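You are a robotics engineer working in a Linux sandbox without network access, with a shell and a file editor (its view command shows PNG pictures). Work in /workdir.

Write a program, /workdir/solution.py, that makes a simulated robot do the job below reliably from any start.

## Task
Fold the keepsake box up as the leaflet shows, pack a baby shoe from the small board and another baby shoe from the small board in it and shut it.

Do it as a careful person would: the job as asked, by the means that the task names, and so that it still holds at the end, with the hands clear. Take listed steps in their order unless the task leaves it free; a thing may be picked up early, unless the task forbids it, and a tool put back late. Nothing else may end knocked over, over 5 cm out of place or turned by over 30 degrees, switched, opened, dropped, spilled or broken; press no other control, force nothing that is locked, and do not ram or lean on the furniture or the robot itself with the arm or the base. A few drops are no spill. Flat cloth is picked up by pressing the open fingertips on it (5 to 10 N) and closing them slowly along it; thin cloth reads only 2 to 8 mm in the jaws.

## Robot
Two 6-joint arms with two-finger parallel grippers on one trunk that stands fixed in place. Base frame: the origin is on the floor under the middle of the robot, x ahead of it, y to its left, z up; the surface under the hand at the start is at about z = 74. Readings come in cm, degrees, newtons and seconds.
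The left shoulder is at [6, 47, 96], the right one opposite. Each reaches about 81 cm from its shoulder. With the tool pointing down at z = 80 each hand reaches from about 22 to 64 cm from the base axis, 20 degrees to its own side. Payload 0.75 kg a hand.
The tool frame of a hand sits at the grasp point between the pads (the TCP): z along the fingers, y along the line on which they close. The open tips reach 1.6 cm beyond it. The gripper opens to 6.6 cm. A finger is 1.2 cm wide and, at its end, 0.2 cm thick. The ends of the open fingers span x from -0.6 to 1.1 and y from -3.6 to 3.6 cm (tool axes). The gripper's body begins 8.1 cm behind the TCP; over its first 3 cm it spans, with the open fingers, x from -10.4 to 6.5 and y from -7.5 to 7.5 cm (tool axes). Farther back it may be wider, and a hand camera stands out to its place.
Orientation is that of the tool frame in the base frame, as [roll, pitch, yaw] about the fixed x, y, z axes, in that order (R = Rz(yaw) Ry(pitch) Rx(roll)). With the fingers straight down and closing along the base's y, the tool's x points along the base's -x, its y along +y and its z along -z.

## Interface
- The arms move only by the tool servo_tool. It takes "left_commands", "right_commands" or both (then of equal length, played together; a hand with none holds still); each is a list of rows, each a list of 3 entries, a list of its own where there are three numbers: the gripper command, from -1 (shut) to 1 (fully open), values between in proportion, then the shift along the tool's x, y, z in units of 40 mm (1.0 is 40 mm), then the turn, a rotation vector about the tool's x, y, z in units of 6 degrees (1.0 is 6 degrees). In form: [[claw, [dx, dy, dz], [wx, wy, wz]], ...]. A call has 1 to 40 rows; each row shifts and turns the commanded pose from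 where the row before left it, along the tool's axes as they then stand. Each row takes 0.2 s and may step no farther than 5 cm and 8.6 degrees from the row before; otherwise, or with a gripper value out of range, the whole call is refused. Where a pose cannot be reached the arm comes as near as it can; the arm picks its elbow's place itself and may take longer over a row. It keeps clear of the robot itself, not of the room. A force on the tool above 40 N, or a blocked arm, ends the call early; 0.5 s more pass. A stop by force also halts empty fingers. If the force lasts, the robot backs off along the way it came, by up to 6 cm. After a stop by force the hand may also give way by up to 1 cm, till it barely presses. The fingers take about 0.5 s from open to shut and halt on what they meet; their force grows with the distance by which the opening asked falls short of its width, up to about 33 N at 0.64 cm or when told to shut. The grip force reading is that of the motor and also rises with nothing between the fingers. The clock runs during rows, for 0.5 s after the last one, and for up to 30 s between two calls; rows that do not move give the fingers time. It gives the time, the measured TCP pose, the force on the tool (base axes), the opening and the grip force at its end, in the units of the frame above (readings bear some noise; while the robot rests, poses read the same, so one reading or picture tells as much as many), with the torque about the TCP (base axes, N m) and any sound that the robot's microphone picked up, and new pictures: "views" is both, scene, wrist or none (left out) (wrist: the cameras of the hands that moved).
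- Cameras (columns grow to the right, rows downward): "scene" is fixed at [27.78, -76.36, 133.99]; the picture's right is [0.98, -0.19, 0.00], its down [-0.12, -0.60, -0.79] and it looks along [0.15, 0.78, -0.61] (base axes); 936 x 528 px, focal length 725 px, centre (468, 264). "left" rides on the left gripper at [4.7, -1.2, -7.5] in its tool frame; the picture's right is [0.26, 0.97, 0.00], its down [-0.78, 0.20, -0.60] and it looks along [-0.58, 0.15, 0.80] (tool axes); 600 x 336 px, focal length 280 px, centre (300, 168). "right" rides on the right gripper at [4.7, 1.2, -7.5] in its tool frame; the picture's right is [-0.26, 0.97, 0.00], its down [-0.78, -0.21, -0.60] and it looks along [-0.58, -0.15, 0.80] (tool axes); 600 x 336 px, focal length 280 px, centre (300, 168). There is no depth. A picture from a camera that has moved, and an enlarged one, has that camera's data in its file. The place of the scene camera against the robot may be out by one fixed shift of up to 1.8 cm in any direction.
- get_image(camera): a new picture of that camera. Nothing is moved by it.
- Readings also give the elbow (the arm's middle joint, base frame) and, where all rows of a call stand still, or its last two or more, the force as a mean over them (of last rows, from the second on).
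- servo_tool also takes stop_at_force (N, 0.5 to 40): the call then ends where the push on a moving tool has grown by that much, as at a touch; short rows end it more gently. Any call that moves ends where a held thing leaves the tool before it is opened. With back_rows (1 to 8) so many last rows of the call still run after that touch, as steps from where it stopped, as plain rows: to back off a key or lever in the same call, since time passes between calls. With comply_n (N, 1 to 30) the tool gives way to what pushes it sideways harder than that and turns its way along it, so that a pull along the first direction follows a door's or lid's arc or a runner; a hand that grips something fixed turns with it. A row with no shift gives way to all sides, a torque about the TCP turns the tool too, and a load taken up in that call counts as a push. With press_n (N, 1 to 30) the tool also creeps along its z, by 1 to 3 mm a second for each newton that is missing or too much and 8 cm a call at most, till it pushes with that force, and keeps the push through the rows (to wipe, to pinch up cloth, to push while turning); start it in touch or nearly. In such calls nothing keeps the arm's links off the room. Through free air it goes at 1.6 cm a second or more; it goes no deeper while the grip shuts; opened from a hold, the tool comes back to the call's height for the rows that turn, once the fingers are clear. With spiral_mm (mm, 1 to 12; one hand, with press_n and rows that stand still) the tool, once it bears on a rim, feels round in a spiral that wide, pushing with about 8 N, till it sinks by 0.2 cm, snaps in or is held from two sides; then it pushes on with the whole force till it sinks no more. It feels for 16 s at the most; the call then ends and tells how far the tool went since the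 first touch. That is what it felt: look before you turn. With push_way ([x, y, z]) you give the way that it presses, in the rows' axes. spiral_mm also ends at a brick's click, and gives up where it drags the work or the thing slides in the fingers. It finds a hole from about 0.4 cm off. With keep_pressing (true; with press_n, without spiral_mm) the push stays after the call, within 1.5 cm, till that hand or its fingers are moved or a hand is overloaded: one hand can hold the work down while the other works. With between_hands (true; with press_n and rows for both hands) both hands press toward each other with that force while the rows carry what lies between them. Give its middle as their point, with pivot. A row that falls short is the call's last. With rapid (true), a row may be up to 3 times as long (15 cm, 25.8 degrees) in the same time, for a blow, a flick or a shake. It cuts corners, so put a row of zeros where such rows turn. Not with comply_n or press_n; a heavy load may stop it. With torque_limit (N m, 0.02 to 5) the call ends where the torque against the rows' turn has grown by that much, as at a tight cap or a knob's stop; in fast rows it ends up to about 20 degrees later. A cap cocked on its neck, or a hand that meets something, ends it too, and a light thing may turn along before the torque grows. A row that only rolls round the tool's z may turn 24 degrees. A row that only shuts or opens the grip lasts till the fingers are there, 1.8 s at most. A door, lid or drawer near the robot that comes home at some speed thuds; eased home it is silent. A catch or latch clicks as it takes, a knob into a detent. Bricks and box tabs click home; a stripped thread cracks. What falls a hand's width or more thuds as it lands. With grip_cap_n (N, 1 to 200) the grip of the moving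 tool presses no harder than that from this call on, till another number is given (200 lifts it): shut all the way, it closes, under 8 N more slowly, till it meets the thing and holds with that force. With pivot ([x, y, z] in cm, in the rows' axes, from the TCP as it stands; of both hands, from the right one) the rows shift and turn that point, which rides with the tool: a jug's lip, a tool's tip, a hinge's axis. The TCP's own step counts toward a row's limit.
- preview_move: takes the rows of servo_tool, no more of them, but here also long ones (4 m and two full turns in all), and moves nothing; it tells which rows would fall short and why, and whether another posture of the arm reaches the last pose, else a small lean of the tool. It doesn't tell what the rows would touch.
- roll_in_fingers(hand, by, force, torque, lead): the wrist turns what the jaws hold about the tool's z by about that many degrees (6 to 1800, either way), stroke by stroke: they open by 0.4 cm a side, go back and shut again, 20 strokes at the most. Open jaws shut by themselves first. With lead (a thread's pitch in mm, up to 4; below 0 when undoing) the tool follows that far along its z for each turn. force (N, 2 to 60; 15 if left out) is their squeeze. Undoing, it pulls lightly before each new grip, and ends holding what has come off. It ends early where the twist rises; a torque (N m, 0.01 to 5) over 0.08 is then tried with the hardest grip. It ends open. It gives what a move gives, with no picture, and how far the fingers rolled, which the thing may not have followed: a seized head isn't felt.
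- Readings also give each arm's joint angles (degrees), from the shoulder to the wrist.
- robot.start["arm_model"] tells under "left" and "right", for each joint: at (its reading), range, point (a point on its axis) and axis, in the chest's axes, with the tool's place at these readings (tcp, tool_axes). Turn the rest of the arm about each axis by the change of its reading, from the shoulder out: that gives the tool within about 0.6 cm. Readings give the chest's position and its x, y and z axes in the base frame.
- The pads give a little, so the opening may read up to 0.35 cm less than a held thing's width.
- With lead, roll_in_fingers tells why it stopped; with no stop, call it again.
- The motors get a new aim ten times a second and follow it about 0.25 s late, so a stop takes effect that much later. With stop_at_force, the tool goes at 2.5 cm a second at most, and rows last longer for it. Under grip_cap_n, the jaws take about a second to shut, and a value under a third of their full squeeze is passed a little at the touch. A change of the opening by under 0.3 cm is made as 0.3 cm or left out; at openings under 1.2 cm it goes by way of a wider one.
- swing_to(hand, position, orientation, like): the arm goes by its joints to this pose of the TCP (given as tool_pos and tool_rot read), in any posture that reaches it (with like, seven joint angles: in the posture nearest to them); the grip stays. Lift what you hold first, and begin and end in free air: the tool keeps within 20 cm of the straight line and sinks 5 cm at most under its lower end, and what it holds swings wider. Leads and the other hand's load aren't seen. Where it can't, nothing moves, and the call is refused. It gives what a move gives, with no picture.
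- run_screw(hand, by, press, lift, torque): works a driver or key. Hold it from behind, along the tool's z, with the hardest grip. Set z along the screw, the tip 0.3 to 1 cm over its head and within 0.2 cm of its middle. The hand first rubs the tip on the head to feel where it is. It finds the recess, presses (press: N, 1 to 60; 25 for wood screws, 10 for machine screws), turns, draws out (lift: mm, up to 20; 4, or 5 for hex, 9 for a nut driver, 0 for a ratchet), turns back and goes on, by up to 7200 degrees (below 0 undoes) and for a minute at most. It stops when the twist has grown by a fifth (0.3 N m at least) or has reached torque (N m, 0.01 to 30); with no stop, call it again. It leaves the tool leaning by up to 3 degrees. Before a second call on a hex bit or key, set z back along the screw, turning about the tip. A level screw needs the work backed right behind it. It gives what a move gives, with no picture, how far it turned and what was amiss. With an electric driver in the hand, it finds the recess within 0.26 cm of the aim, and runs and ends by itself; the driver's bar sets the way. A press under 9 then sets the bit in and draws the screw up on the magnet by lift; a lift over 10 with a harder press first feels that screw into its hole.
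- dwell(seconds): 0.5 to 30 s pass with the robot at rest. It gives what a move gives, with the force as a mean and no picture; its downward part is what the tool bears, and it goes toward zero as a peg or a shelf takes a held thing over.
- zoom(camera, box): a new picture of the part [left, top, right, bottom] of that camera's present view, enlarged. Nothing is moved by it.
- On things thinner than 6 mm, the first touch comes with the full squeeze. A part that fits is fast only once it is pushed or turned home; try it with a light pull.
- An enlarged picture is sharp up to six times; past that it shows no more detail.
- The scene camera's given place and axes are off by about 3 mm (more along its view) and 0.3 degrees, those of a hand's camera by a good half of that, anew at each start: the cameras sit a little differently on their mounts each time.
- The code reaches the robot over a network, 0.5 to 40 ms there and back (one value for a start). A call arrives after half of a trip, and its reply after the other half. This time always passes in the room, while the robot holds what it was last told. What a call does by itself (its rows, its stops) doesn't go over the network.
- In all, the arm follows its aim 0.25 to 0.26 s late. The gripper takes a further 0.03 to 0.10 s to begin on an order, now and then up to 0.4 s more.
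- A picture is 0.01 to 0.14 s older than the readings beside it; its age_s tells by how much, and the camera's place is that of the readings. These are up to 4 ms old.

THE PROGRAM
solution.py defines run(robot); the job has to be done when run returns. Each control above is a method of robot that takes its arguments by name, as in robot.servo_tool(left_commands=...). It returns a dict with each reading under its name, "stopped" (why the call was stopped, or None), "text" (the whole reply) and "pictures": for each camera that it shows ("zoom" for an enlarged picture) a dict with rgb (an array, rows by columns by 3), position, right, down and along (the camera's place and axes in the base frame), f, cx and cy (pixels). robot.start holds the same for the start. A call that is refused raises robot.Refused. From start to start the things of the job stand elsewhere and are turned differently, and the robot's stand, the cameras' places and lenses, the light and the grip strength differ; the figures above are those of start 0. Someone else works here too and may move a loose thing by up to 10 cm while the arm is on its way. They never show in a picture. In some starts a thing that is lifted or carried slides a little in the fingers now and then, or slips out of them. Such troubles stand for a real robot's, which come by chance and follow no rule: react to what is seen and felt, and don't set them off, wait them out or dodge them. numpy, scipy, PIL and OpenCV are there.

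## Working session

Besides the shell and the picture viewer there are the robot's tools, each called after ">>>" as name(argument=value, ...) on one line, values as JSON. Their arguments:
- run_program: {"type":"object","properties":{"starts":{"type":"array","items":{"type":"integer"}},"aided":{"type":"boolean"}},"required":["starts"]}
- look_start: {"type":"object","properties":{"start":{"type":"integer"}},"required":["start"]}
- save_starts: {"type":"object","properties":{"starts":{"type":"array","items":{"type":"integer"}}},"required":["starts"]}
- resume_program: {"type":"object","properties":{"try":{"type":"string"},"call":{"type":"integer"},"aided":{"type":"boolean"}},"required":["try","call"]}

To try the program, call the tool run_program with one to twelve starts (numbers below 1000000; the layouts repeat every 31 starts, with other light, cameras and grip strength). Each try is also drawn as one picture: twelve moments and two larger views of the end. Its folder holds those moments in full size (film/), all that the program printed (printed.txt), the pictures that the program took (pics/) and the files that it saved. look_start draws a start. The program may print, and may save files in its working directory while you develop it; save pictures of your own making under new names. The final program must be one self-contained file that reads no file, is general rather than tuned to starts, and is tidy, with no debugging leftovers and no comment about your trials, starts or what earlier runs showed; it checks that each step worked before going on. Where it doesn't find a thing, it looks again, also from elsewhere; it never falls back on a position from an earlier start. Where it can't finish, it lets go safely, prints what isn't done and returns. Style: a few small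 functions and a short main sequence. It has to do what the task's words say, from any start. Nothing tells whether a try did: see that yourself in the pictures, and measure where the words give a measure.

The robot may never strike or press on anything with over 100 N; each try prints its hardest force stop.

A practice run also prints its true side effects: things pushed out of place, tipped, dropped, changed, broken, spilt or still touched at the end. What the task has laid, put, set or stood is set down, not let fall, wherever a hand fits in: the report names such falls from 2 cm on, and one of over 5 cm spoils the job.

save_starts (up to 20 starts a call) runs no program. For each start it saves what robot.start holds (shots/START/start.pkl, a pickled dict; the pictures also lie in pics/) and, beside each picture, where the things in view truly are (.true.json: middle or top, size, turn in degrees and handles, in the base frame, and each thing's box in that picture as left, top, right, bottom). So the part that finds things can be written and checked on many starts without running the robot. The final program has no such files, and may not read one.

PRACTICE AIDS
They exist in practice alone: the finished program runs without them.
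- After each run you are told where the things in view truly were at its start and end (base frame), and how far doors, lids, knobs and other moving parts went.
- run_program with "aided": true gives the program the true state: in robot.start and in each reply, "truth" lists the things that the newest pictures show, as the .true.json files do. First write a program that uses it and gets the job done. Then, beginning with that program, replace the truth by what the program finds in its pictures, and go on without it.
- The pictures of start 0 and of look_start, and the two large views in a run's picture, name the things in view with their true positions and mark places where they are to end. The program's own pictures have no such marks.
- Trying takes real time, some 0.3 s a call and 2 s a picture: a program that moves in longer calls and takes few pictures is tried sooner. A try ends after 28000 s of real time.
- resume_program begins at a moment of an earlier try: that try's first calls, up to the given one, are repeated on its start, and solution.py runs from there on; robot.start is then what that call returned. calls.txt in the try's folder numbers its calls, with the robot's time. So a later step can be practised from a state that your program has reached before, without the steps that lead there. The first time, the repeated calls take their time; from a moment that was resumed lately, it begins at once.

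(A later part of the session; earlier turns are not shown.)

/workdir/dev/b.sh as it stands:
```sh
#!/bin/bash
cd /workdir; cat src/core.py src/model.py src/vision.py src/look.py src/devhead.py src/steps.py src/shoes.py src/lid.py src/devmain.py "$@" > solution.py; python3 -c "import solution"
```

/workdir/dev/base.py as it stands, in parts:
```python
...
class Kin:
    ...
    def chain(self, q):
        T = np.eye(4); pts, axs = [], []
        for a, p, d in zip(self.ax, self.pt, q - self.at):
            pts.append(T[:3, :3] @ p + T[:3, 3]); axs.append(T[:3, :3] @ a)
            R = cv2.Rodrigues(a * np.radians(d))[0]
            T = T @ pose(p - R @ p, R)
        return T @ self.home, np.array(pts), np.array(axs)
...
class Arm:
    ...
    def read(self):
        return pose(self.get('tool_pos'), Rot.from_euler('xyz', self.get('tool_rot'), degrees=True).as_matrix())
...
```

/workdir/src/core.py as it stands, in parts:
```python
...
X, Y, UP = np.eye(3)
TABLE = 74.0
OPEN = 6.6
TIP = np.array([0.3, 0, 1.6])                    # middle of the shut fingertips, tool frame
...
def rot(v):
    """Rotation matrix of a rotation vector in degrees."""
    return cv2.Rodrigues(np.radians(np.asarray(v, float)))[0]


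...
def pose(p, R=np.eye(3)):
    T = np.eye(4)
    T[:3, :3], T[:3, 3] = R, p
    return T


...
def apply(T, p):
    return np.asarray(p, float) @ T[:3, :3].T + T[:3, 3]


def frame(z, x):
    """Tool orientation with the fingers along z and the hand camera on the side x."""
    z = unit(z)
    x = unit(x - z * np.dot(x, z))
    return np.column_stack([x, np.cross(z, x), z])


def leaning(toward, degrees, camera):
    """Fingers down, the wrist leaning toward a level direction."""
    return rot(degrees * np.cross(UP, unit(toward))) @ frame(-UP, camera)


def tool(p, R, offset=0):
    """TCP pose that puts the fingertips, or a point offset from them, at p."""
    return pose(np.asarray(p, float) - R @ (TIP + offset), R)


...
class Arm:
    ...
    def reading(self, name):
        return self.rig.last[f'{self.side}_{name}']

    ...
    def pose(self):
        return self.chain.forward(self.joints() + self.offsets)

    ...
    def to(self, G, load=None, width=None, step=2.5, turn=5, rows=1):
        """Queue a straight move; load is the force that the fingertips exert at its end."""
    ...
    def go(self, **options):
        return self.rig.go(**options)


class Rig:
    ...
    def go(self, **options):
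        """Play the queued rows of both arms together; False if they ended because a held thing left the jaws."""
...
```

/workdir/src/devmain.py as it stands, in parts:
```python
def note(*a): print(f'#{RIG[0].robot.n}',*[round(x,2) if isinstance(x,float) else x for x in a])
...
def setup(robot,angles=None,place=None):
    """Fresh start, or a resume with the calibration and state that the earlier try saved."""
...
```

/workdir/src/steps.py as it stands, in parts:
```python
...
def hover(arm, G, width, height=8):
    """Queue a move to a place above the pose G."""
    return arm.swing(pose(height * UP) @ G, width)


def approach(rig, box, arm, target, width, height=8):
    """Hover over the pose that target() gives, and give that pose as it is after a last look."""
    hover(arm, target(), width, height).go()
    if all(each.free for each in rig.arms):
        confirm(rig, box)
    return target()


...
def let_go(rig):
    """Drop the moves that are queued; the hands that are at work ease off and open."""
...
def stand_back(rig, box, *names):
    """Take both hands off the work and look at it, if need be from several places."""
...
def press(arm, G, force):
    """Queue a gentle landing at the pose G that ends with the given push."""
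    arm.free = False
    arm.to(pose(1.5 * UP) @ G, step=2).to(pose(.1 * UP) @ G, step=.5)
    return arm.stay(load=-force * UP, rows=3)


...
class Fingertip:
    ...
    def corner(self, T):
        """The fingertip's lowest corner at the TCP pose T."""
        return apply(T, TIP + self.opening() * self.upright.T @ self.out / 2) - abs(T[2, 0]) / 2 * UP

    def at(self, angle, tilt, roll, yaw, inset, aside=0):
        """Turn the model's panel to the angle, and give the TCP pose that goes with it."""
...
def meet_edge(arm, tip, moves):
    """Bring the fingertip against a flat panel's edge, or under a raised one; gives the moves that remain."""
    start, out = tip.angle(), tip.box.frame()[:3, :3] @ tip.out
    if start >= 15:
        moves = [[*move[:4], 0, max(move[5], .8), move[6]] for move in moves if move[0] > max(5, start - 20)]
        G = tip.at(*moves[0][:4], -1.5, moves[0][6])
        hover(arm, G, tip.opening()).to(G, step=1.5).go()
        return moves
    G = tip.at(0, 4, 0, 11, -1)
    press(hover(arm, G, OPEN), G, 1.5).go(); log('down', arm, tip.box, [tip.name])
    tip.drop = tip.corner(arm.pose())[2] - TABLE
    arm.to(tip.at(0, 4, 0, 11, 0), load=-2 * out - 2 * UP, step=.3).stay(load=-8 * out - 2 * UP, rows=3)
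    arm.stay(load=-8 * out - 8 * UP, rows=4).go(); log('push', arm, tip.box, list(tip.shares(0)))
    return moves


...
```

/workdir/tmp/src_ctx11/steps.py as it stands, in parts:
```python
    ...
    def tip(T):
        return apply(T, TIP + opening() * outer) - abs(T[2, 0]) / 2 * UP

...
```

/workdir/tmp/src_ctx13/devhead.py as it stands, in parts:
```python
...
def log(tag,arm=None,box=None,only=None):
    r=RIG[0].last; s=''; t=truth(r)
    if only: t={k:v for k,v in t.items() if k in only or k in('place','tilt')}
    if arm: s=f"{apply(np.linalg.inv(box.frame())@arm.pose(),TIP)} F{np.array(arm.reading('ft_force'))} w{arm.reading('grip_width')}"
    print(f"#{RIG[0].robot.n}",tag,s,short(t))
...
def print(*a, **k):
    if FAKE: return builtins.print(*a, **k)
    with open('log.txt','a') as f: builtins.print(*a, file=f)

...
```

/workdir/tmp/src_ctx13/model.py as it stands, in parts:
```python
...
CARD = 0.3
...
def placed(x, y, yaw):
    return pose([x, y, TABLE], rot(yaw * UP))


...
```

```bash
cd /workdir; ls -d runs/08[0-9]*; grep -nE "^.{0,12}(down|push|LOST|TROUBLE|walked|calibrated)" runs/086_start104/log.txt | cut -c1-260 | head -70
```

```text
runs/080_start100
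runs/080_start101
runs/080_start102
runs/080_start103
runs/080_start104
runs/080_start105
runs/080_start106
runs/080_start107
runs/080_start108
runs/080_start109
runs/080_start110
runs/080_start111
runs/081_start105
runs/086_start104
runs/086_start105
runs/086_start507
runs/086_start515
runs/086_start521
runs/086_start531
runs/086_start535
runs/086_start540
runs/086_start541
runs/086_start545
runs/086_start551
runs/086_start573
runs/087_start105
runs/087_start107
runs/087_start541
1:#20 calibrated 995 0.95 [48.  -8.8 -9.7] [-0.6 -0.3  0.1  1.4  0.7 -2.6] [-2.7 -2.8  2.8 10.1 -3.2 -1.7]
19:#64 down [11.4 -3.1  1.3] F[-9.5 -8.9 24.4] w6.3  [35.6, -9.6, 0.0]
20:#65 push [11.1 -3.2  1.3] F[10.7  1.1 16.3] w6.59  [35.6, -9.6, 0.0]
21:#66 LOST 0.6 4 0 11 ahead1.20 g0.72 [ 9.2 -2.   1.3] F[ 0.2 -1.  -0.6] w6.59  [35.6, -9.6, 0.0]
22:#66 TROUBLE the finger slipped off the far wall
31:#94 down [11.5 -3.2  1.1] F[-8.2 -6.9 21.9] w6.31  [35.4, -9.5, -1.0]
32:#95 push [11.2 -3.3  1. ] F[12.2  2.2 13.8] w6.59  [35.4, -9.5, -1.0]
33:#115 walked g-0.13 [10.5 -2.7  1.9] F[11.   1.8 -3.3] w6.59 fw=10 [35.1, -9.6, -2.0]
41:#162 down [-11.5   2.7   0.5] F[-2.   5.9 12.1] w6.58  [40.5, -8.2, -12.0]
42:#163 push [-10.3   2.7   0.4] F[-5.5 -0.5 15.4] w6.59  [40.6, -8.3, -12.0]
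43:#183 walked g0.79 [-9.6  2.2  1.5] F[-7.4  2.7 -1.4] w6.59 nw=12 [40.9, -8.4, -13.0]
92:#335 down [ 1.4 17.4  0.4] F[-2.3  2.1  6.4] w6.55  [35.0, -8.8, 0.0]
93:#336 push [ 1.6 16.5  0.4] F[ 1.8  8.7 15.4] w6.59  [35.0, -8.8, 0.0]
119:#409 down [-4.1  7.6  0.9] F[ 0.7 -1.5  8.8] w0.92 nfe=90 front=90 inner=100 top=81 fw=90 fbe=90 nw=90 nbe=89 ffe=90 [35.4, -8.6, 0.0]
132:#446 down [ 10.  -22.8   1. ] F[-6.7 -5.3 19.4] w6.36  [33.3, 6.6, 0.0]
133:#447 push [  9.6 -22.9   0.9] F[11.5  2.2 12.7] w6.59  [33.3, 6.6, 0.0]
134:#467 walked g0.36 [  8.9 -22.5   1.9] F[10.3 -0.3 -3.1] w6.59 fwg=12 [33.4, 6.6, -1.0]
142:#515 down [-10.1 -23.    0.7] F[-2.7 -3.9 19.8] w6.59  [32.7, 5.1, 21.0]
143:#516 push [ -9.1 -23.    0.7] F[-7.5 -3.7 17.5] w6.59  [32.7, 5.2, 21.0]
144:#536 walked g1.69 [ -7.5 -22.6   1.6] F[-8.8 -6.4 -0.4] w6.59 nwg=14 [33.1, 5.5, 24.0]
152:#583 down [  0.2 -31.3   0.8] F[-1.9 -2.4 20.4] w6.59  [32.4, 5.9, 9.0]
153:#584 push [ -0.1 -28.7   1.1] F[ 1.4  1.4 15.4] w6.55  [32.4, 5.9, 9.0]
154:#585 LOST 0.7 4 0 11 ahead1.64 g0.99 [ -0.  -28.6   1.3] F[ 0.5  0.  -2.1] w6.58  [32.4, 5.9, 9.0]
155:#585 TROUBLE the finger slipped off the flap
162:#610 down [  0.2 -31.2   0.8] F[-4.5 -2.7 23.1] w6.59  [31.9, 6.4, 8.0]
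163:#611 push [  0.  -28.8   1.1] F[ 2.6  1.1 10.8] w6.55  [31.9, 6.4, 8.0]
164:#612 LOST 0.7 4 0 11 ahead1.43 g0.86 [ -0.  -28.8   1.1] F[ 0.2  0.2 -1.1] w6.58  [31.9, 6.4, 8.0]
165:#612 TROUBLE the finger slipped off the flap
172:#637 down [  0.1 -31.3   0.8] F[-4.9 -2.6 23.7] w6.59  [32.2, 6.3, 8.0]
173:#638 push [ -0.  -28.9   1.1] F[ 1.2 -0.9 14.5] w6.57  [32.2, 6.3, 8.0]
174:#639 LOST 0.7 4 0 11 ahead1.44 g0.86 [  0.  -28.8   1.2] F[-0.3  0.  -1.6] w6.58  [32.2, 6.3, 8.0]
175:#639 TROUBLE the finger slipped off the flap
182:#664 down [  0.1 -31.2   0.8] F[-2.2 -1.8 17.8] w6.59  [32.2, 6.2, 8.0]
183:#665 push [  0.1 -30.4   0.8] F[ 2.1 -8.1 10.8] w6.59  [32.2, 6.2, 8.0]
184:#685 walked g0.34 [ -0.5 -29.9   1.7] F[-1.3 -8.3  0.2] w6.59 flap=11 [32.2, 6.2, 8.0]
252:#808 pushing35 lag0.05 [ -0.  -24.8   9.7] F[ 0.1 -1.1 -2.3] w0.0 flap=54 lid=2 fwg=97 nwg=92 nw=90 fw=90 back=35 [34.8, -4.4, 0.0]
253:#809 pushing49 lag0.17 [ -0.1 -21.8  13.3] F[ 0.  -1.3 -2. ] w0.0 flap=54 lid=5 fwg=97 nwg=92 nw=90 fw=90 back=46 [34.8, -4.4, 0.0]
254:#810 pushing64 lag0.36 [ -0.3 -18.   16. ] F[-0.7 -1.2 -2.4] w0.0 flap=54 lid=8 fwg=97 nwg=92 nw=90 fw=90 back=57 [34.8, -4.4, 0.0]
255:#811 pushing78 lag0.51 [ -0.1 -14.1  16.2] F[-2.2 -2.7 -0.3] w1.19 flap=54 lid=10 fwg=97 nwg=92 nw=90 fw=90 back=69 [34.8, -4.4, 0.0]
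256:#812 pushing93 lag0.56 [ -0.1 -10.7  14.9] F[-1.  -2.8  0.5] w3.39 lid=9 flap=54 fwg=97 nwg=92 nw=90 back=84 fw=90 [34.8, -4.4, 1.0]
257:#813 pushing108 lag0.53 [ 0.1 -8.2 12.7] F[-2.3 -2.8  1.7] w5.54 lid=21 fwg=97 nwg=92 flap=54 back=90 fbe=90 nbe=90 [34.9, -4.4, 1.0]
258:#814 pushing122 lag0.52 [ 0.2 -7.2 10.4] F[-0.3 -1.2  3. ] w6.59 lid=36 back=90 fwg=97 fbe=90 nwg=92 nbe=90 flap=54 [35.0, -4.4, 1.0]
259:#815 pushing132 lag0.41 [ 0.2 -6.7  8.9] F[0.1 0.6 3.2] w6.59 lid=47 back=90 fbe=90 nbe=90 fwg=97 nwg=92 flap=54 [35.0, -4.4, 1.0]
260:#816 push [ 0.1 -6.7  8.6] F[ 1.4 -0.9  2.8] w6.59 lid=49 back=90 fbe=90 nbe=90 fwg=97 nwg=92 flap=54 [35.0, -4.4, 1.0]
263:#820 look push_lid_over [138] [35.  -3.6  1.3] moved [ 0.2 -0.4  0.8] err [-0.1 -0.3  0.3] lid:60>67(64)
```

```bash
cd /workdir; cat src/devhead.py src/devmain.py; cat src/x8.py
```

```text
import pickle, os, sys
VERB=FAKE=0; FORCE=['']
np.set_printoptions(precision=1, suppress=True, linewidth=200)
NAMES={'right side':'near wall','left side':'far wall','right front ear':'near front ear','left front ear':'far front ear','right back ear':'near back ear','left back ear':'far back ear','front wall':'front','wall top':'top','inner wall':'inner','back wall':'back','lid':'lid','right lid wing':'near wing','left lid wing':'far wing','lid flap':'flap'}
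OFF0 = {'left': [1.27,0.15,-0.12,-2.45,-1.14,-0.21], 'right': [-0.8,-0.15,-0.03,1.72,0.93,-2.71]}
def truth(r):
    o={}
    for t in r.get('truth') or []:
        if 'now' in t: o[NAMES[t['name'][13:]]]=t['now']
        if t['name']=='keepsake box': o['place']=[*t['centre'][:2],(t['yaw']+360)%360-180]; o['tilt']=t['tilt']
    return o
def short(o): return ' '.join(f"{''.join(w[0] for w in k.split()) if ' ' in k else k}{'g' if 'wing' in k else ''}={v:.0f}" for k,v in o.items() if k!='place' and abs(v)>.9)+f" {o.get('place')}"
RIG=[]; EDGES=[]
def log(tag,arm=None,box=None,only=None):
    r=RIG[0].last; s=''; t=truth(r)
    if only: t={k:v for k,v in t.items() if k in only or k in('place','tilt')}
    if arm: s=f"{apply(np.linalg.inv(box.frame())@arm.pose(),TIP)} F{np.array(arm.reading('ft_force'))} w{arm.reading('grip_width')}"
    print(f"#{RIG[0].robot.n}",tag,s,short(t))
def snap(name,P=None,half=22,cam='scene'):
    rig=RIG[0]
    if (getattr(rig.robot.r,'fake',0)==1): return
    if cam!='scene': c=rig.robot.get_image(camera=cam)['pictures'][cam]
    else:
        c=rig.start['pictures'].get('scene') or dict(position=np.array([27.78,-76.36,133.99]),right=np.array([.98,-.19,0]),down=np.array([-.12,-.6,-.79]),along=np.array([.15,.78,-.61]),f=725,cx=468,cy=264); D=np.array(P)-c['position']; d=D@c['along']; x,y=D@c['right']/d*c['f']+c['cx'],D@c['down']/d*c['f']+c['cy']; w=half*c['f']/d
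        c=rig.robot.zoom(camera='scene',box=[int(v) for v in (max(0,x-w),max(0,y-w*.56),min(936,x+w),min(528,y+w*.56))])['pictures']['zoom']
    cv2.imwrite(name+'.png',c['rgb'][...,::-1])
class Counted:
    def __init__(s,r): s.r=r; s.n=0; s.start=r.start; s.Refused=r.Refused; s.known={}; s.shoes=[]
    def __getattr__(s,k):
        def f(**a):
            s.n+=1; o=getattr(s.r,k)(**a); s.known.update(truth(o)); s.shoes=[(*t['centre'],(t['yaw']+180)%180-90,t['tilt']) for t in o.get('truth') or [] if t['name']=='baby shoe'] or s.shoes
            if o.get('stopped'): print('STOP',s.n,o['stopped'][:150])
            elif k=='servo_tool' and 'short' in o['text']: print('SHORT',s.n,[l for l in o['text'].split('\n') if 'short' in l][0][:200])
            for l in o.get('text','').split('\n'):
                if any(w in l.lower() for w in ('click','sound','heard','thud','microph')): print('SOUND',s.n,l[:200])
            return o
        return f
import builtins
def print(*a, **k):
    if FAKE: return builtins.print(*a, **k)
    with open('log.txt','a') as f: builtins.print(*a, file=f)

ALL=['front', 'top', 'inner','far wall','near wall','far front ear','near front ear','far back ear','near back ear','tilt']
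LID = ['back', 'lid', 'flap', 'far wing', 'near wing', 'far wall', 'near wall', 'far back ear', 'near back ear', 'tilt']
def note(*a): print(f'#{RIG[0].robot.n}',*[round(x,2) if isinstance(x,float) else x for x in a])
_View=View
class View(_View):
    def __init__(s,picture,arm=None):
        _View.__init__(s,picture,arm)
        s.raw=dict(picture,rgb=cv2.imencode('.jpg',picture['rgb'],[1,97])[1])
def keep(name,views,**k):
    pickle.dump(dict(k,views=[(v.raw,getattr(v,'arm',None) and v.arm.side,getattr(v,'joints',None)) for v in views],cal={a.side:(a.offsets,a.mount) for a in RIG[0].arms},gains={a.side:a.gains for a in RIG[0].arms},start={k:v for k,v in RIG[0].start.items() if k!='pictures'}),open(name+'.pkl','wb'))
_hv=hand_views
def hand_views(rig): return [] if FAKE==1 else _hv(rig)
_look=look
def look(rig,box,*names):
    if FAKE==1: return
    pred=(box.place.copy(),dict(box.angles)); err=None
    try: _look(rig,box,*names)
    except Failure as e: err=e
    views,edges=EDGES; t=rig.robot.known
    keep(f'look{rig.robot.n:04d}',views,pred=pred,truth=dict(t),names=names,got=(box.place.copy(),dict(box.angles)))
    note('look',sys._getframe(1+(sys._getframe(1).f_code.co_name=='confirm')).f_code.co_name,[sum(len(e[1]) for e in E) for E in edges],box.place,'moved',box.place-pred[0],'err',box.place-t.get('place',box.place),*[f"{n}:{pred[1][n]:.0f}>{box.angles[n]:.0f}({t.get(n,-1):.0f})" for n in names],*[f"!{n}:{a:.0f}({t[n]:.0f})" for n,a in box.angles.items() if n in t and n not in names and abs(a-t[n])>6])
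    if FAKE: box.place=pred[0]; box.angles.update(pred[1])
    if err: raise err
_find=find_box
def find_box(rig):
    box=spot_box(View(rig.start['pictures']['scene'])) if FAKE else _find(rig)
    RIG.append(box); return box
def setup(robot,angles=None,place=None):
    """Fresh start, or a resume with the calibration and state that the earlier try saved."""
    global FAKE
    robot=Counted(robot); resumed='scene' not in robot.start.get('pictures',{}) or robot.start['t']>0
    if resumed:
        D=pickle.load(open(open('/workdir/tmp/resume.txt').read().strip(),'rb'))
        robot.start=dict(D['start'],**robot.start); robot.n=int(open('/workdir/tmp/resume.txt').read().strip()[-8:-4])
    rig=Rig(robot); RIG[:]=[rig]
    if resumed:
        for a in rig.arms: a.offsets,a.mount=D['cal'][a.side]; a.gains=D['gains'][a.side]
        box=Box(D['got'][0]); box.angles.update(D['got'][1]); RIG.append(box); robot.known.update(D['truth'])
    else:
        box=find_box(rig)
        if FAKE and angles: box.angles.update(angles); box.place=np.array(place,float)
    return rig,box
_shoes_in=shoes_in
def shoes_in(view,box,filled):
    shoes=_shoes_in(view,box,filled)
    if RIG:
        rig=RIG[0]; keep(f'shoe{rig.robot.n:04d}', [view], got=(box.place, dict(box.angles)), truth=dict(rig.robot.known), shoes=rig.robot.shoes)
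        note('shoes', *[f"{m[:2]} {np.degrees(np.arctan(a[1] / a[0])):.0f} |" for m, a in shoes], 'true', rig.robot.shoes)
    return shoes
def drag2(rig, box, place, force):
    halfway = placed(*(box.place + place) / 2)
    for arm, v in zip(rig.arms, (11, -19)):
        hold(rig, box, arm, (np.clip(36 - apply(halfway, v * Y)[0], -4, 4), v), force=force)
    spots = [apply(np.linalg.inv(box.frame()) @ arm.pose(), TIP) for arm in rig.arms]
    note('held', *spots, *[np.array(a.reading('ft_force')) for a in rig.arms])
    start, change = box.place, place - box.place
    count = int(max(np.linalg.norm(change[:2]) / 3, abs(change[2]) / 8)) + 1
    pulls = np.zeros((2, 3)); T0 = rig.robot.known['place']
    for share in np.arange(1, count + 6) / count:
        box.place = start + min(share, 1) * change
        goals = apply(box.frame(), spots)
        for arm, p, pull in zip(rig.arms, goals, pulls):
            arm.to(touching(arm, p), load=pull - force * UP, rows=4)
        rig.go()
        misses = (goals - [apply(arm.pose(), TIP) for arm in rig.arms])
        print(' ', np.round(misses[0], 2).tolist(), np.round(misses[1], 2).tolist(), *[np.array(a.reading('ft_force')) for a in rig.arms], pulls[0][:2], pulls[1][:2], truth(rig.last).get('place'))
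        misses *= [1, 1, 0]
        if share >= 1 and np.abs(misses).max() < .3:
            break
        pulls = np.clip(pulls + 3.5 * misses, -12, 12)
    tips = [apply(arm.pose(), TIP) for arm in rig.arms]
    stand_back(rig, box)
    print('RESULT force', force, 'to', place, 'got', box.place, *[f'| asked {(g - apply(placed(*start), s))[:2]} slip {(t - apply(box.frame(), s))[:2]}' for g, t, s in zip(goals, tips, spots)])

def run(robot):
    rig, box = setup(robot)
    stand_back(rig, box)
    for force in (15, 22):
        for place in ([35, -9, 0], [39, -8.6, -12]):
            try: drag2(rig, box, np.array(place, float), force)
            except Failure as e: print('TROUBLE', e); let_go(rig); stand_back(rig, box)
```

```bash
cd /workdir; for d in runs/086*; do echo "== $d $(grep -c LOST $d/log.txt)"; grep -E "^#[0-9]+ down" $d/log.txt | grep -E " w6" | sed -E 's/^#[0-9]+ down \[([^]]*)\] F\[([^]]*)\].*/\1 | \2/' | awk '{printf "%s/%s  ", $3, $NF} END {print ""}'; done
```

```text
== runs/086_start104 4
1.3/24.4  1.1/21.9  0.5/12.1  0.4/6.4  1./19.4  0.7/19.8  0.8/20.4  0.8/23.1  0.8/23.7  0.8/17.8  
== runs/086_start105 0
0.3/13.4  0.6/9.9  0.4/8.9  0.3/14.9  0.3/4.7  0.3/6.9  
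== runs/086_start507 0
0.4/13.3  0.5/10.5  0.5/9.5  0.4/10.2  0.2/8.1  0.3/7.3  
== runs/086_start515 0
0.2/12.5  0.1/8.3  0.2/10.  0.2/9.3  0.2/3.6  0.2/7.7  
== runs/086_start521 0
0.3/12.5  0.3/12.9  0.3/9.2  0.4/11.3  0.3/2.5  0.3/3.5  
== runs/086_start531 1
0.2/10.4  -0./7.3  -0.1/1.3  0.2/5.7  0.3/1.  0.2/2.6  0.2/7.  
== runs/086_start535 0
0.3/11.4  0.3/4.7  0.3/10.3  0.4/12.4  0.3/8.6  0.3/10.7  
== runs/086_start540 0
0.2/11.  0.4/12.8  0.4/9.7  0.2/11.2  0.2/2.8  0.2/3.9  
== runs/086_start541 0
0.3/14.  0.4/9.6  0.4/10.  0.3/9.7  0.2/4.2  0.2/7.3  
== runs/086_start545 0
0.3/15.1  0.3/9.2  0.2/11.9  0.3/8.  0.3/10.5  0.2/5.7  
== runs/086_start551 0
0.1/13.1  0.3/11.4  0.2/8.4  0.2/11.6  0.3/0.7  0.3/1.9  
== runs/086_start573 0
0.5/15.5  0.3/10.2  0.2/8.5  0.4/10.1  0.4/3.8  0.4/14.8  
```

```bash
cd /workdir; grep -E "drag|look stand_back|calibrated" runs/086_start541/log.txt | cut -c1-220 | head -90
```

```text
#20 calibrated 984 0.98 [ 38.1  -8.5 -13.9] [-0.6 -0.  -0.1  0.8  1.8 -3.1] [ 1.   0.3 -0.3 -2.3 -0.4  0. ]
#24 look stand_back [145, 203] [ 38.1  -8.6 -14. ] moved [ 0.  -0.1 -0.1] err [-0.3 -0.1  0. ]
#32 drag [-1.4 -0.8 -0. ] [ 0.8 -0.5  0. ] [ 6.4 -3.   7. ] [-9.3 -2.  21.3] [0. 0. 0.] [0. 0. 0.] [38.4, -8.6, -14.0]
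#33 drag [-0.2 -0.3  0. ] [ 0.9 -0.5  0. ] [5.1 1.9 9.3] [-10.7  -0.2  23.5] [-4.8 -2.8  0. ] [ 2.7 -1.8  0. ] [38.1, -8.7, -12.0]
#34 drag [ 0.8  0.3 -0. ] [-0.1  0.  -0. ] [2.7 2.  8.4] [-3.4  1.5  1.8] [-5.5 -3.8  0. ] [ 5.9 -3.6  0. ] [38.1, -8.9, -9.0]
#35 drag [1.  0.4 0. ] [-0.3  0.2  0. ] [-0.1  0.4  4.9] [-2.5  1.4  6.8] [-2.6 -2.8  0. ] [ 5.6 -3.5  0. ] [38.0, -9.0, -8.0]
#36 drag [ 0.6  0.2 -0. ] [-0.3  0.2  0. ] [-1.5 -0.5  2.9] [-0.9  1.8 11.4] [ 0.9 -1.6  0. ] [ 4.6 -2.9  0. ] [38.1, -9.0, -8.0]
#37 drag [ 0.2 -0.1  0. ] [-0.3  0.2  0. ] [-3.4 -1.   5.2] [ 1.8  0.9 14.1] [ 3.1 -0.8  0. ] [ 3.6 -2.3  0. ] [38.1, -9.0, -9.0]
#41 look stand_back [133, 197] [37.9 -9.  -8.2] moved [ 2.9 -0.  -8.2] err [-0.2 -0.   0.8]
#49 drag [-1.1 -0.5 -0. ] [-0.1 -0.1  0. ] [ 5.1 -3.   7.2] [ 1.7 -1.2 19.1] [0. 0. 0.] [0. 0. 0.] [38.0, -9.0, -8.0]
#50 drag [-0.4 -0.3 -0. ] [-0.1 -0.  -0. ] [6.1 0.6 8.3] [ 2.4  1.8 11.1] [-3.8 -1.8  0. ] [-0.4 -0.3  0. ] [37.6, -9.0, -8.0]
#51 drag [ 0.  -0.1 -0. ] [-0.1 -0.  -0. ] [6.  3.  9.7] [ 4.6  0.5 11.5] [-5.3 -2.7  0. ] [-0.8 -0.4  0. ] [37.6, -9.0, -8.0]
#55 look stand_back [135, 200] [37.3 -9.1 -7. ] moved [ 2.3 -0.1 -7. ] err [-0.2 -0.1 -0. ]
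#63 drag [-1.3 -0.7 -0. ] [ 0. -0. -0.] [ 5.7 -1.4  8.4] [ 0.  -1.2 18.6] [0. 0. 0.] [0. 0. 0.] [37.4, -9.0, -7.0]
#64 drag [-0.4 -0.3 -0. ] [ 0. -0.  0.] [ 5.9  2.4 10.3] [ 0.8 -1.5 20.3] [-4.7 -2.5  0. ] [ 0.1 -0.   0. ] [37.3, -9.0, -7.0]
#65 drag [ 0. -0. -0.] [ 0. -0.  0.] [ 6.5  1.7 10.1] [-2.3 -1.5 19.8] [-6.2 -3.5  0. ] [ 0.2 -0.   0. ] [37.3, -9.0, -7.0]
#69 look stand_back [127, 204] [37.1 -9.1 -6.4] moved [ 2.1 -0.1 -6.4] err [-0.2 -0.   0.6]
#77 drag [-1.  -0.9 -0. ] [0. 0. 0.] [ 5.3 -2.   7.8] [ 2.1  0.2 17.2] [0. 0. 0.] [0. 0. 0.] [37.1, -9.1, -6.0]
#78 drag [ 0.1 -0.3 -0. ] [0.1 0.1 0. ] [3.7 1.1 7.6] [ 0.3  0.4 15.1] [-3.6 -3.1  0. ] [0.1 0.1 0. ] [37.0, -9.1, -6.0]
#79 drag [ 0.9  0.1 -0. ] [ 0.   0.1 -0. ] [0.6 1.8 4.8] [-1.7 -1.4 16.4] [-3.4 -4.2  0. ] [0.3 0.3 0. ] [37.0, -9.1, -6.0]
#80 drag [ 1.   0.2 -0. ] [ 0.  0. -0.] [-0.7  0.6  3.1] [-0.2 -1.5 14.1] [-0.4 -3.7  0. ] [0.5 0.5 0. ] [37.0, -9.1, -6.0]
#81 drag [-0.3 -0.4 -0. ] [ 0.1  0.  -0. ] [-0.4  0.5  0.2] [-2.5 -2.8 10.9] [ 3.  -2.9  0. ] [0.6 0.6 0. ] [37.0, -9.1, -6.0]
#82 drag [ 0.1 -0.3 -0. ] [ 0.1  0.  -0. ] [-1.2  2.1  1. ] [-3.3 -2.8 12.2] [ 2.1 -4.4  0. ] [0.9 0.8 0. ] [37.0, -9.1, -6.0]
#86 look stand_back [156, 200] [36.9 -9.2 -5.6] moved [ 1.9 -0.2 -5.6] err [-0.2 -0.1  0.4]
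#94 drag [-1.  -0.7 -0. ] [-0.   0.1 -0. ] [ 5.9 -2.   6.3] [ 1.5 -2.4 20.9] [0. 0. 0.] [0. 0. 0.] [36.9, -9.0, -6.0]
#95 drag [-0.3 -0.4 -0. ] [-0.   0.1  0. ] [6.1 1.  9.5] [ 0.4 -1.7 19.4] [-3.6 -2.3  0. ] [-0.   0.2  0. ] [36.9, -9.0, -6.0]
#96 drag [ 0.5  0.  -0. ] [-0.   0.1 -0. ] [2.9 4.  7.3] [ 0.2 -1.4 17.9] [-4.7 -3.9  0. ] [-0.1  0.5  0. ] [36.9, -9.0, -6.0]
#97 drag [ 0.9  0.4 -0. ] [-0.   0.1 -0. ] [0.  1.1 2.3] [ 0.9 -1.7 18.5] [-3.  -3.8  0. ] [-0.1  0.7  0. ] [36.9, -9.0, -6.0]
#98 drag [ 0.9  0.3 -0. ] [ 0.   0.1 -0. ] [-1.5  0.4  3.5] [-0.4 -1.4 16. ] [ 0.2 -2.3  0. ] [-0.1  1.   0. ] [36.9, -9.0, -6.0]
#99 drag [ 0.4  0.1 -0. ] [ 0.   0.1 -0. ] [-2.7 -0.9  4. ] [-0.7 -2.4 13.1] [ 3.3 -1.1  0. ] [-0.1  1.2  0. ] [36.9, -9.0, -6.0]
#103 look stand_back [140, 204] [36.7 -9.1 -5.1] moved [ 1.7 -0.1 -5.1] err [-0.2 -0.1  0.9]
#111 drag [-1.2 -0.6 -0. ] [-0.   0.1  0. ] [ 5.4 -1.9  7.5] [ 1.5 -0.7 20.5] [0. 0. 0.] [0. 0. 0.] [36.8, -9.1, -5.0]
#112 drag [-0.7 -0.4 -0. ] [-0.   0.1  0. ] [ 6.8  1.7 11.2] [ 1.1 -1.  20.7] [-4.1 -2.   0. ] [-0.1  0.2  0. ] [36.8, -9.1, -5.0]
#113 drag [ 0.3 -0.  -0. ] [-0.   0.1  0. ] [ 6.1  3.2 11.6] [ 2.9  0.1 17.6] [-6.6 -3.5  0. ] [-0.1  0.5  0. ] [36.8, -9.1, -5.0]
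#117 look stand_back [143, 211] [36.6 -9.2 -4.9] moved [ 1.6 -0.2 -4.9] err [-0.2 -0.1  0.1]
#125 drag [-1.1 -0.5 -0. ] [-0.   0.1  0. ] [ 6.5 -2.9  8.1] [ 1.1 -0.7 20.6] [0. 0. 0.] [0. 0. 0.] [36.8, -9.1, -5.0]
#126 drag [-0.7 -0.4 -0. ] [-0.   0.1  0. ] [5.5 1.4 9.7] [ 0.  -2.5 18.4] [-3.9 -1.8  0. ] [-0.1  0.5  0. ] [36.8, -9.1, -5.0]
#127 drag [-0.  -0.1 -0. ] [-0.   0.1 -0. ] [ 7.2  1.7 11.2] [-1.1 -1.5 18.5] [-6.5 -3.4  0. ] [-0.1  1.   0. ] [36.8, -9.1, -5.0]
#131 look stand_back [146, 212] [36.6 -9.2 -4.6] moved [ 1.6 -0.2 -4.6] err [-0.2 -0.1  0.4]
#135 look stand_back [155, 206] [36.6 -9.2 -4.6] moved [ 0. -0. -0.] err [-0.2 -0.1  0.4] far wall:0>0(0)
#143 drag [-1.  -0.6 -0. ] [-0.   0.1 -0. ] [ 4.7 -3.5  7.3] [-3.  -4.8 20.2] [0. 0. 0.] [0. 0. 0.] [36.7, -9.2, -5.0]
#144 drag [-0.4 -0.5 -0. ] [-0.   0.1  0. ] [ 5.3 -0.6  8.1] [-4.3 -4.6 21.4] [-3.5 -2.2  0. ] [-0.1  0.4  0. ] [36.7, -9.2, -5.0]
#145 drag [ 0.5 -0.  -0. ] [-0.   0.1 -0. ] [2.7 3.8 5.2] [-2.9 -5.2 20.8] [-4.8 -4.   0. ] [-0.3  0.9  0. ] [36.7, -9.2, -5.0]
#146 drag [ 0.9  0.3 -0. ] [-0.   0.1 -0. ] [0.2 1.3 2.6] [-5.1 -7.4 19.7] [-3.  -4.1  0. ] [-0.5  1.3  0. ] [36.7, -9.2, -5.0]
#147 drag [0.9 0.2 0. ] [-0.   0.1 -0. ] [-2.9  2.4  4.5] [-3.5 -6.4 18. ] [ 0.2 -3.1  0. ] [-0.6  1.8  0. ] [36.7, -9.2, -5.0]
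#148 drag [-0.5 -0.4 -0. ] [-0.   0.1 -0. ] [-0.2  0.8  1.2] [-2.3 -6.3 18.3] [ 3.2 -2.3  0. ] [-0.8  2.2  0. ] [36.7, -9.2, -5.0]
#152 look stand_back [131, 212] [36.7 -9.2 -4.3] moved [ 1.7 -0.2 -4.3] err [-0.1 -0.1  0.7]
#160 drag [-1.2 -0.5 -0. ] [-0.2  0.1 -0. ] [ 5.9 -2.4  8.2] [ 2.9 -0.4 13.9] [0. 0. 0.] [0. 0. 0.] [36.7, -9.2, -5.0]
#161 drag [-0.6 -0.4 -0. ] [-0.2  0.1 -0. ] [ 6.8 -1.1 10.2] [ 4.  -0.1 13.8] [-4.1 -1.9  0. ] [-0.7  0.3  0. ] [36.7, -9.2, -5.0]
#162 drag [-0.1 -0.2 -0. ] [-0.1  0.1  0. ] [ 5.9  2.6 11.1] [ 4.1 -1.6 16.1] [-6.3 -3.4  0. ] [-1.5  0.6  0. ] [36.6, -9.2, -4.0]
#166 look stand_back [135, 200] [36.4 -9.3 -4. ] moved [ 1.4 -0.3 -4. ] err [-0.2 -0.1  0. ]
#174 drag [-1.  -0.4 -0. ] [-0.1  0.3 -0. ] [ 4.9 -2.8  8.1] [-3.6 -4.8 21.5] [0. 0. 0.] [0. 0. 0.] [36.5, -9.2, -4.0]
#175 drag [-0.7 -0.4 -0. ] [-0.1  0.3 -0. ] [ 6.4  0.2 10.5] [-2.8 -6.3 22.3] [-3.4 -1.5  0. ] [-0.4  0.9  0. ] [36.5, -9.2, -4.0]
#176 drag [-0.4 -0.3 -0. ] [-0.1  0.3 -0. ] [ 6.3  2.9 12.1] [-2.8 -6.8 19.1] [-5.8 -3.   0. ] [-0.7  1.9  0. ] [36.5, -9.2, -4.0]
#177 drag [ 0.1  0.  -0. ] [-0.1  0.3 -0. ] [ 6.3  3.2 12.2] [-2.  -6.1 19.1] [-7.  -3.9  0. ] [-1.1  2.8  0. ] [36.5, -9.2, -4.0]
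#181 look stand_back [135, 211] [36.4 -9.3 -3.5] moved [ 1.4 -0.3 -3.5] err [-0.1 -0.1  0.5]
#189 drag [-1.  -0.3 -0. ] [-0.2  0.3  0. ] [ 5.1 -3.3  7.7] [ 2.1 -2.7 20.1] [0. 0. 0.] [0. 0. 0.] [36.5, -9.2, -4.0]
#190 drag [-0.8 -0.3 -0. ] [-0.2  0.3  0. ] [ 7.3 -1.6 11.7] [ 1.4 -3.8 22.6] [-3.5 -1.   0. ] [-0.6  0.9  0. ] [36.5, -9.2, -4.0]
#191 drag [-0.7 -0.3 -0. ] [-0.2  0.3 -0. ] [ 8.6  1.7 15. ] [ 3.5 -2.9 20. ] [-6.4 -2.1  0. ] [-1.2  1.9  0. ] [36.5, -9.2, -4.0]
#192 drag [-0.6 -0.3 -0. ] [-0.2  0.3 -0. ] [ 9.6  5.1 15.9] [ 1.4 -4.9 20.8] [-8.7 -3.1  0. ] [-1.8  2.8  0. ] [36.5, -9.2, -4.0]
#193 drag [-0.5 -0.2 -0. ] [-0.1  0.3 -0. ] [ 9.6  5.6 19.5] [ 2.1 -6.6 20.8] [-10.9  -4.    0. ] [-2.3  3.8  0. ] [36.4, -9.2, -4.0]
#194 drag [ 0.1  0.1 -0. ] [-0.1  0.3 -0. ] [ 8.4  6.8 19.7] [ 2.1 -8.6 18.6] [-12.   -4.8   0. ] [-2.7  4.8  0. ] [36.3, -9.2, -4.0]
#198 look stand_back [136, 212] [36.1 -9.3 -3. ] moved [ 1.1 -0.3 -3. ] err [-0.2 -0.1  0. ]
#254 look stand_back [171, 201] [35.5 -9.6 -5.4] moved [-0.2 -0.2 -2.5] err [-0.2 -0.2  0.6] far wall:91>90(90)
#265 look stand_back [162, 205] [ 40.3  -8.2 -12.1] moved [-0.2  0.  -0.1] err [-0.3 -0.1 -0.1]
#322 look stand_back [148, 199] [ 40.9  -8.4 -14.9] moved [-0.1 -0.3 -2.9] err [-0.3 -0.1  0.1] near wall:91>89(89)
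#333 look stand_back [152, 219] [38.2 -4.8 -0.8] moved [ 0.2 -0.3 -0.8] err [-0.2 -0.2  0.2]
#351 look stand_back [173, 219] [38.1 -5.1 -0.8] moved [-0.1 -0.2 -0.2] err [-0.2 -0.1  0.2] near back ear:92>86(91)
#369 look stand_back [186, 254] [37.9 -5.1 -0.6] moved [ 0.  -0.1  0.5] err [-0.3 -0.1  0.4] near front ear:92>94(91)
#380 look stand_back [161, 214] [ 33.9 -16.3  -0.1] moved [-0.3  0.3 -0.1] err [-0.2 -0.2  0.9]
#398 look stand_back [136, 177] [ 33.2 -16.6  -2.1] moved [-0.7 -0.1 -2.2] err [-0.2 -0.3  0.9] far front ear:92>92(91)
#409 look stand_back [158, 207] [ 33.8 -16.5  -0.3] moved [-0.4  0.1 -0.3] err [-0.2 -0.3  0.7]
#427 look stand_back [164, 208] [ 33.8 -16.7  -0.5] moved [-0.   0.  -0.3] err [-0.2 -0.3  0.5] far back ear:92>92(90)
#438 look stand_back [174, 219] [34.9 -8.5 -0.3] moved [-0.1 -0.  -0.3] err [-0.3 -0.1  0.7]
#495 look stand_back [159, 239] [34.9 -8.9 -0.2] moved [ 0.1 -0.5  0.4] err [-0.3 -0.3  0.8] front:46>48(51) top:44>39(37)
#530 look stand_back [187, 216] [35.4 -8.7  0.1] moved [0.6 0.2 0.2] err [-0.3 -0.1  0.1] front:90>86(90) top:81>82(81) inner:99>98(98)
#541 look stand_back [159, 234] [34.3 -1.  -0.3] moved [ 0.1 -0.2 -0.3] err [-0.1 -0.3  0.7]
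#552 look stand_back [157, 217] [33.1  7.   0. ] moved [ 0.1 -0.   0. ] err [-0.2 -0.2  0. ]
#609 look stand_back [171, 206] [33.3  6.6 -1.9] moved [ 0.8 -0.4 -2. ] err [-0.1 -0.4  0.1] far wing:96>101(100)
#621 look stand_back [191, 227] [33.   5.5 20.3] moved [ 0.5  0.1 -0.7] err [ 0.1 -0.2  0.3]
#678 look stand_back [184, 246] [33.1  5.5 22.4] moved [-0.6 -0.1  1.6] err [ 0.2 -0.2  0.4] near wing:96>98(92)
#689 look stand_back [145, 235] [32.2  6.1  8.1] moved [ 0.2 -0.4  0.1] err [-0.1 -0.2  0.1]
#739 look stand_back [154, 227] [32.2  6.2  8.1] moved [-0.3 -0.1  0.7] err [-0.1 -0.1  0.1] flap:53>53(53)
#743 look stand_back [151, 229] [32.3  6.3  7.9] moved [ 0.   0.1 -0.2] err [-0.  -0.  -0.1] far back ear:92>92(89) near back ear:86>92(90)
#769 look stand_back [145, 238] [32.3  6.1  7.9] moved [-0.  -0.7  0.3] err [-0.1  0.  -0.1]
#795 look stand_back [125, 249] [32.3  6.3  7.9] moved [-0.2 -0.3  0.3] err [-0.1 -0.1 -0.1]
#802 look stand_back [146, 260] [32.3  6.4  7.9] moved [ 0.   0.1 -0. ] err [-0.1 -0.  -0.1]
#813 look stand_back [149, 243] [33.9  0.5  3.4] moved [ 0.2 -0.2 -0.6] err [-0.1 -0.1  0.4]
#824 look stand_back [161, 277] [35.  -4.6 -0.2] moved [ 0.   0.4 -0.2] err [-0.1 -0.1  0.8]
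#877 look stand_back [199, 275] [34.9 -4.1 -0.2] moved [-0.   0.4  0.3] err [-0.3  0.1  0.8]
```

```bash
cd /workdir; python3 - <<'E'
import re
p='src/steps.py'; s=open(p).read()
old="""    G = tip.at(0, 4, 0, 11, -1)
    press(hover(arm, G, OPEN), G, 1.5).go(); log('down', arm, tip.box, [tip.name])
    tip.drop = tip.corner(arm.pose())[2] - TABLE
"""
new="""    hover(arm, tip.at(0, 4, 0, 11, -1), OPEN)
    for _ in range(3):      # land afresh if the table is higher than expected
        press(arm, tip.at(0, 4, 0, 11, -1), 1.5).go(); log('down', arm, tip.box, [tip.name])
        expected, tip.drop = tip.drop, tip.corner(arm.pose())[2] - TABLE
        if tip.drop < expected + .3:
            break
"""
assert old in s
s=s.replace(old,new)
old="    arm.to(pose(1.5 * UP) @ G, step=2).to(pose(.1 * UP) @ G, step=.5)\n"
new="    arm.to(pose(1.5 * UP) @ G, load=0, step=2).to(pose(.1 * UP) @ G, step=.5)\n"
assert old in s
s=s.replace(old,new)
open(p,'w').write(s)
E
cat > src/x9.py <<'E'
def touch2(arm, p, how):
    home = (arm.chain.points[1] - p) * [1, 1, 0]
    lean = np.interp(np.linalg.norm(home), [46, 54, 64], [0, 20, 31]) + how.get('extra', 0)
    R = leaning(home, lean, rot(how.get('spin', 0) * UP) @ home) @ rot(how.get('roll', 0) * X)
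    return tool(p, R)

def drag2(rig, box, place, how):
    force = 15
    halfway = placed(*(box.place + place) / 2)
    for arm, v in zip(rig.arms, how.get('v', (11, -19))):
        spot = (np.clip(36 - apply(halfway, v * Y)[0], -4, 4), v)
        press(arm, approach(rig, box, arm, lambda: touch2(arm, apply(box.frame(), [*spot, CARD]), how), how.get('width', 0)), force).go()
    spots = [apply(np.linalg.inv(box.frame()) @ arm.pose(), TIP) for arm in rig.arms]
    note('held', *spots, *[np.array(a.reading('ft_force')) for a in rig.arms])
    start, change = box.place, place - box.place
    count = int(max(np.linalg.norm(change[:2]) / 3, abs(change[2]) / 8)) + 1
    pulls = np.zeros((2, 3))
    for share in np.arange(1, count + 6) / count:
        box.place = start + min(share, 1) * change
        goals = apply(box.frame(), spots)
        for arm, p, pull in zip(rig.arms, goals, pulls):
            arm.to(touch2(arm, p, how), load=pull - force * UP, rows=4)
        rig.go()
        misses = (goals - [apply(arm.pose(), TIP) for arm in rig.arms])
        misses *= [1, 1, 0]
        if share >= 1 and np.abs(misses).max() < .3:
            break
        pulls = np.clip(pulls + 3.5 * misses, -12, 12)
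    tips = [apply(arm.pose(), TIP) for arm in rig.arms]
    stand_back(rig, box)
    print('RESULT', how, 'to', place, 'got', box.place, *[f'| asked {(g - apply(placed(*start), s))[:2]} slip {(t - apply(box.frame(), s))[:2]}' for g, t, s in zip(goals, tips, spots)])

def run(robot):
    rig, box = setup(robot)
    stand_back(rig, box)
    for how in ({}, dict(width=2), dict(width=6.6), dict(extra=12), dict(extra=-8), dict(roll=7), dict(roll=-7), dict(spin=35), dict(spin=-35), dict(v=(4, -19)), dict(v=(17, -19)), {}):
        place = box.place + ([-3, 0, 0] if box.place[0] > 35.5 else [3, 0, 0])
        try: drag2(rig, box, np.array(place, float), how)
        except Failure as e: print('TROUBLE', how, e); let_go(rig); stand_back(rig, box)
E
dev/b.sh src/x9.py
```

```text
(no output)
```

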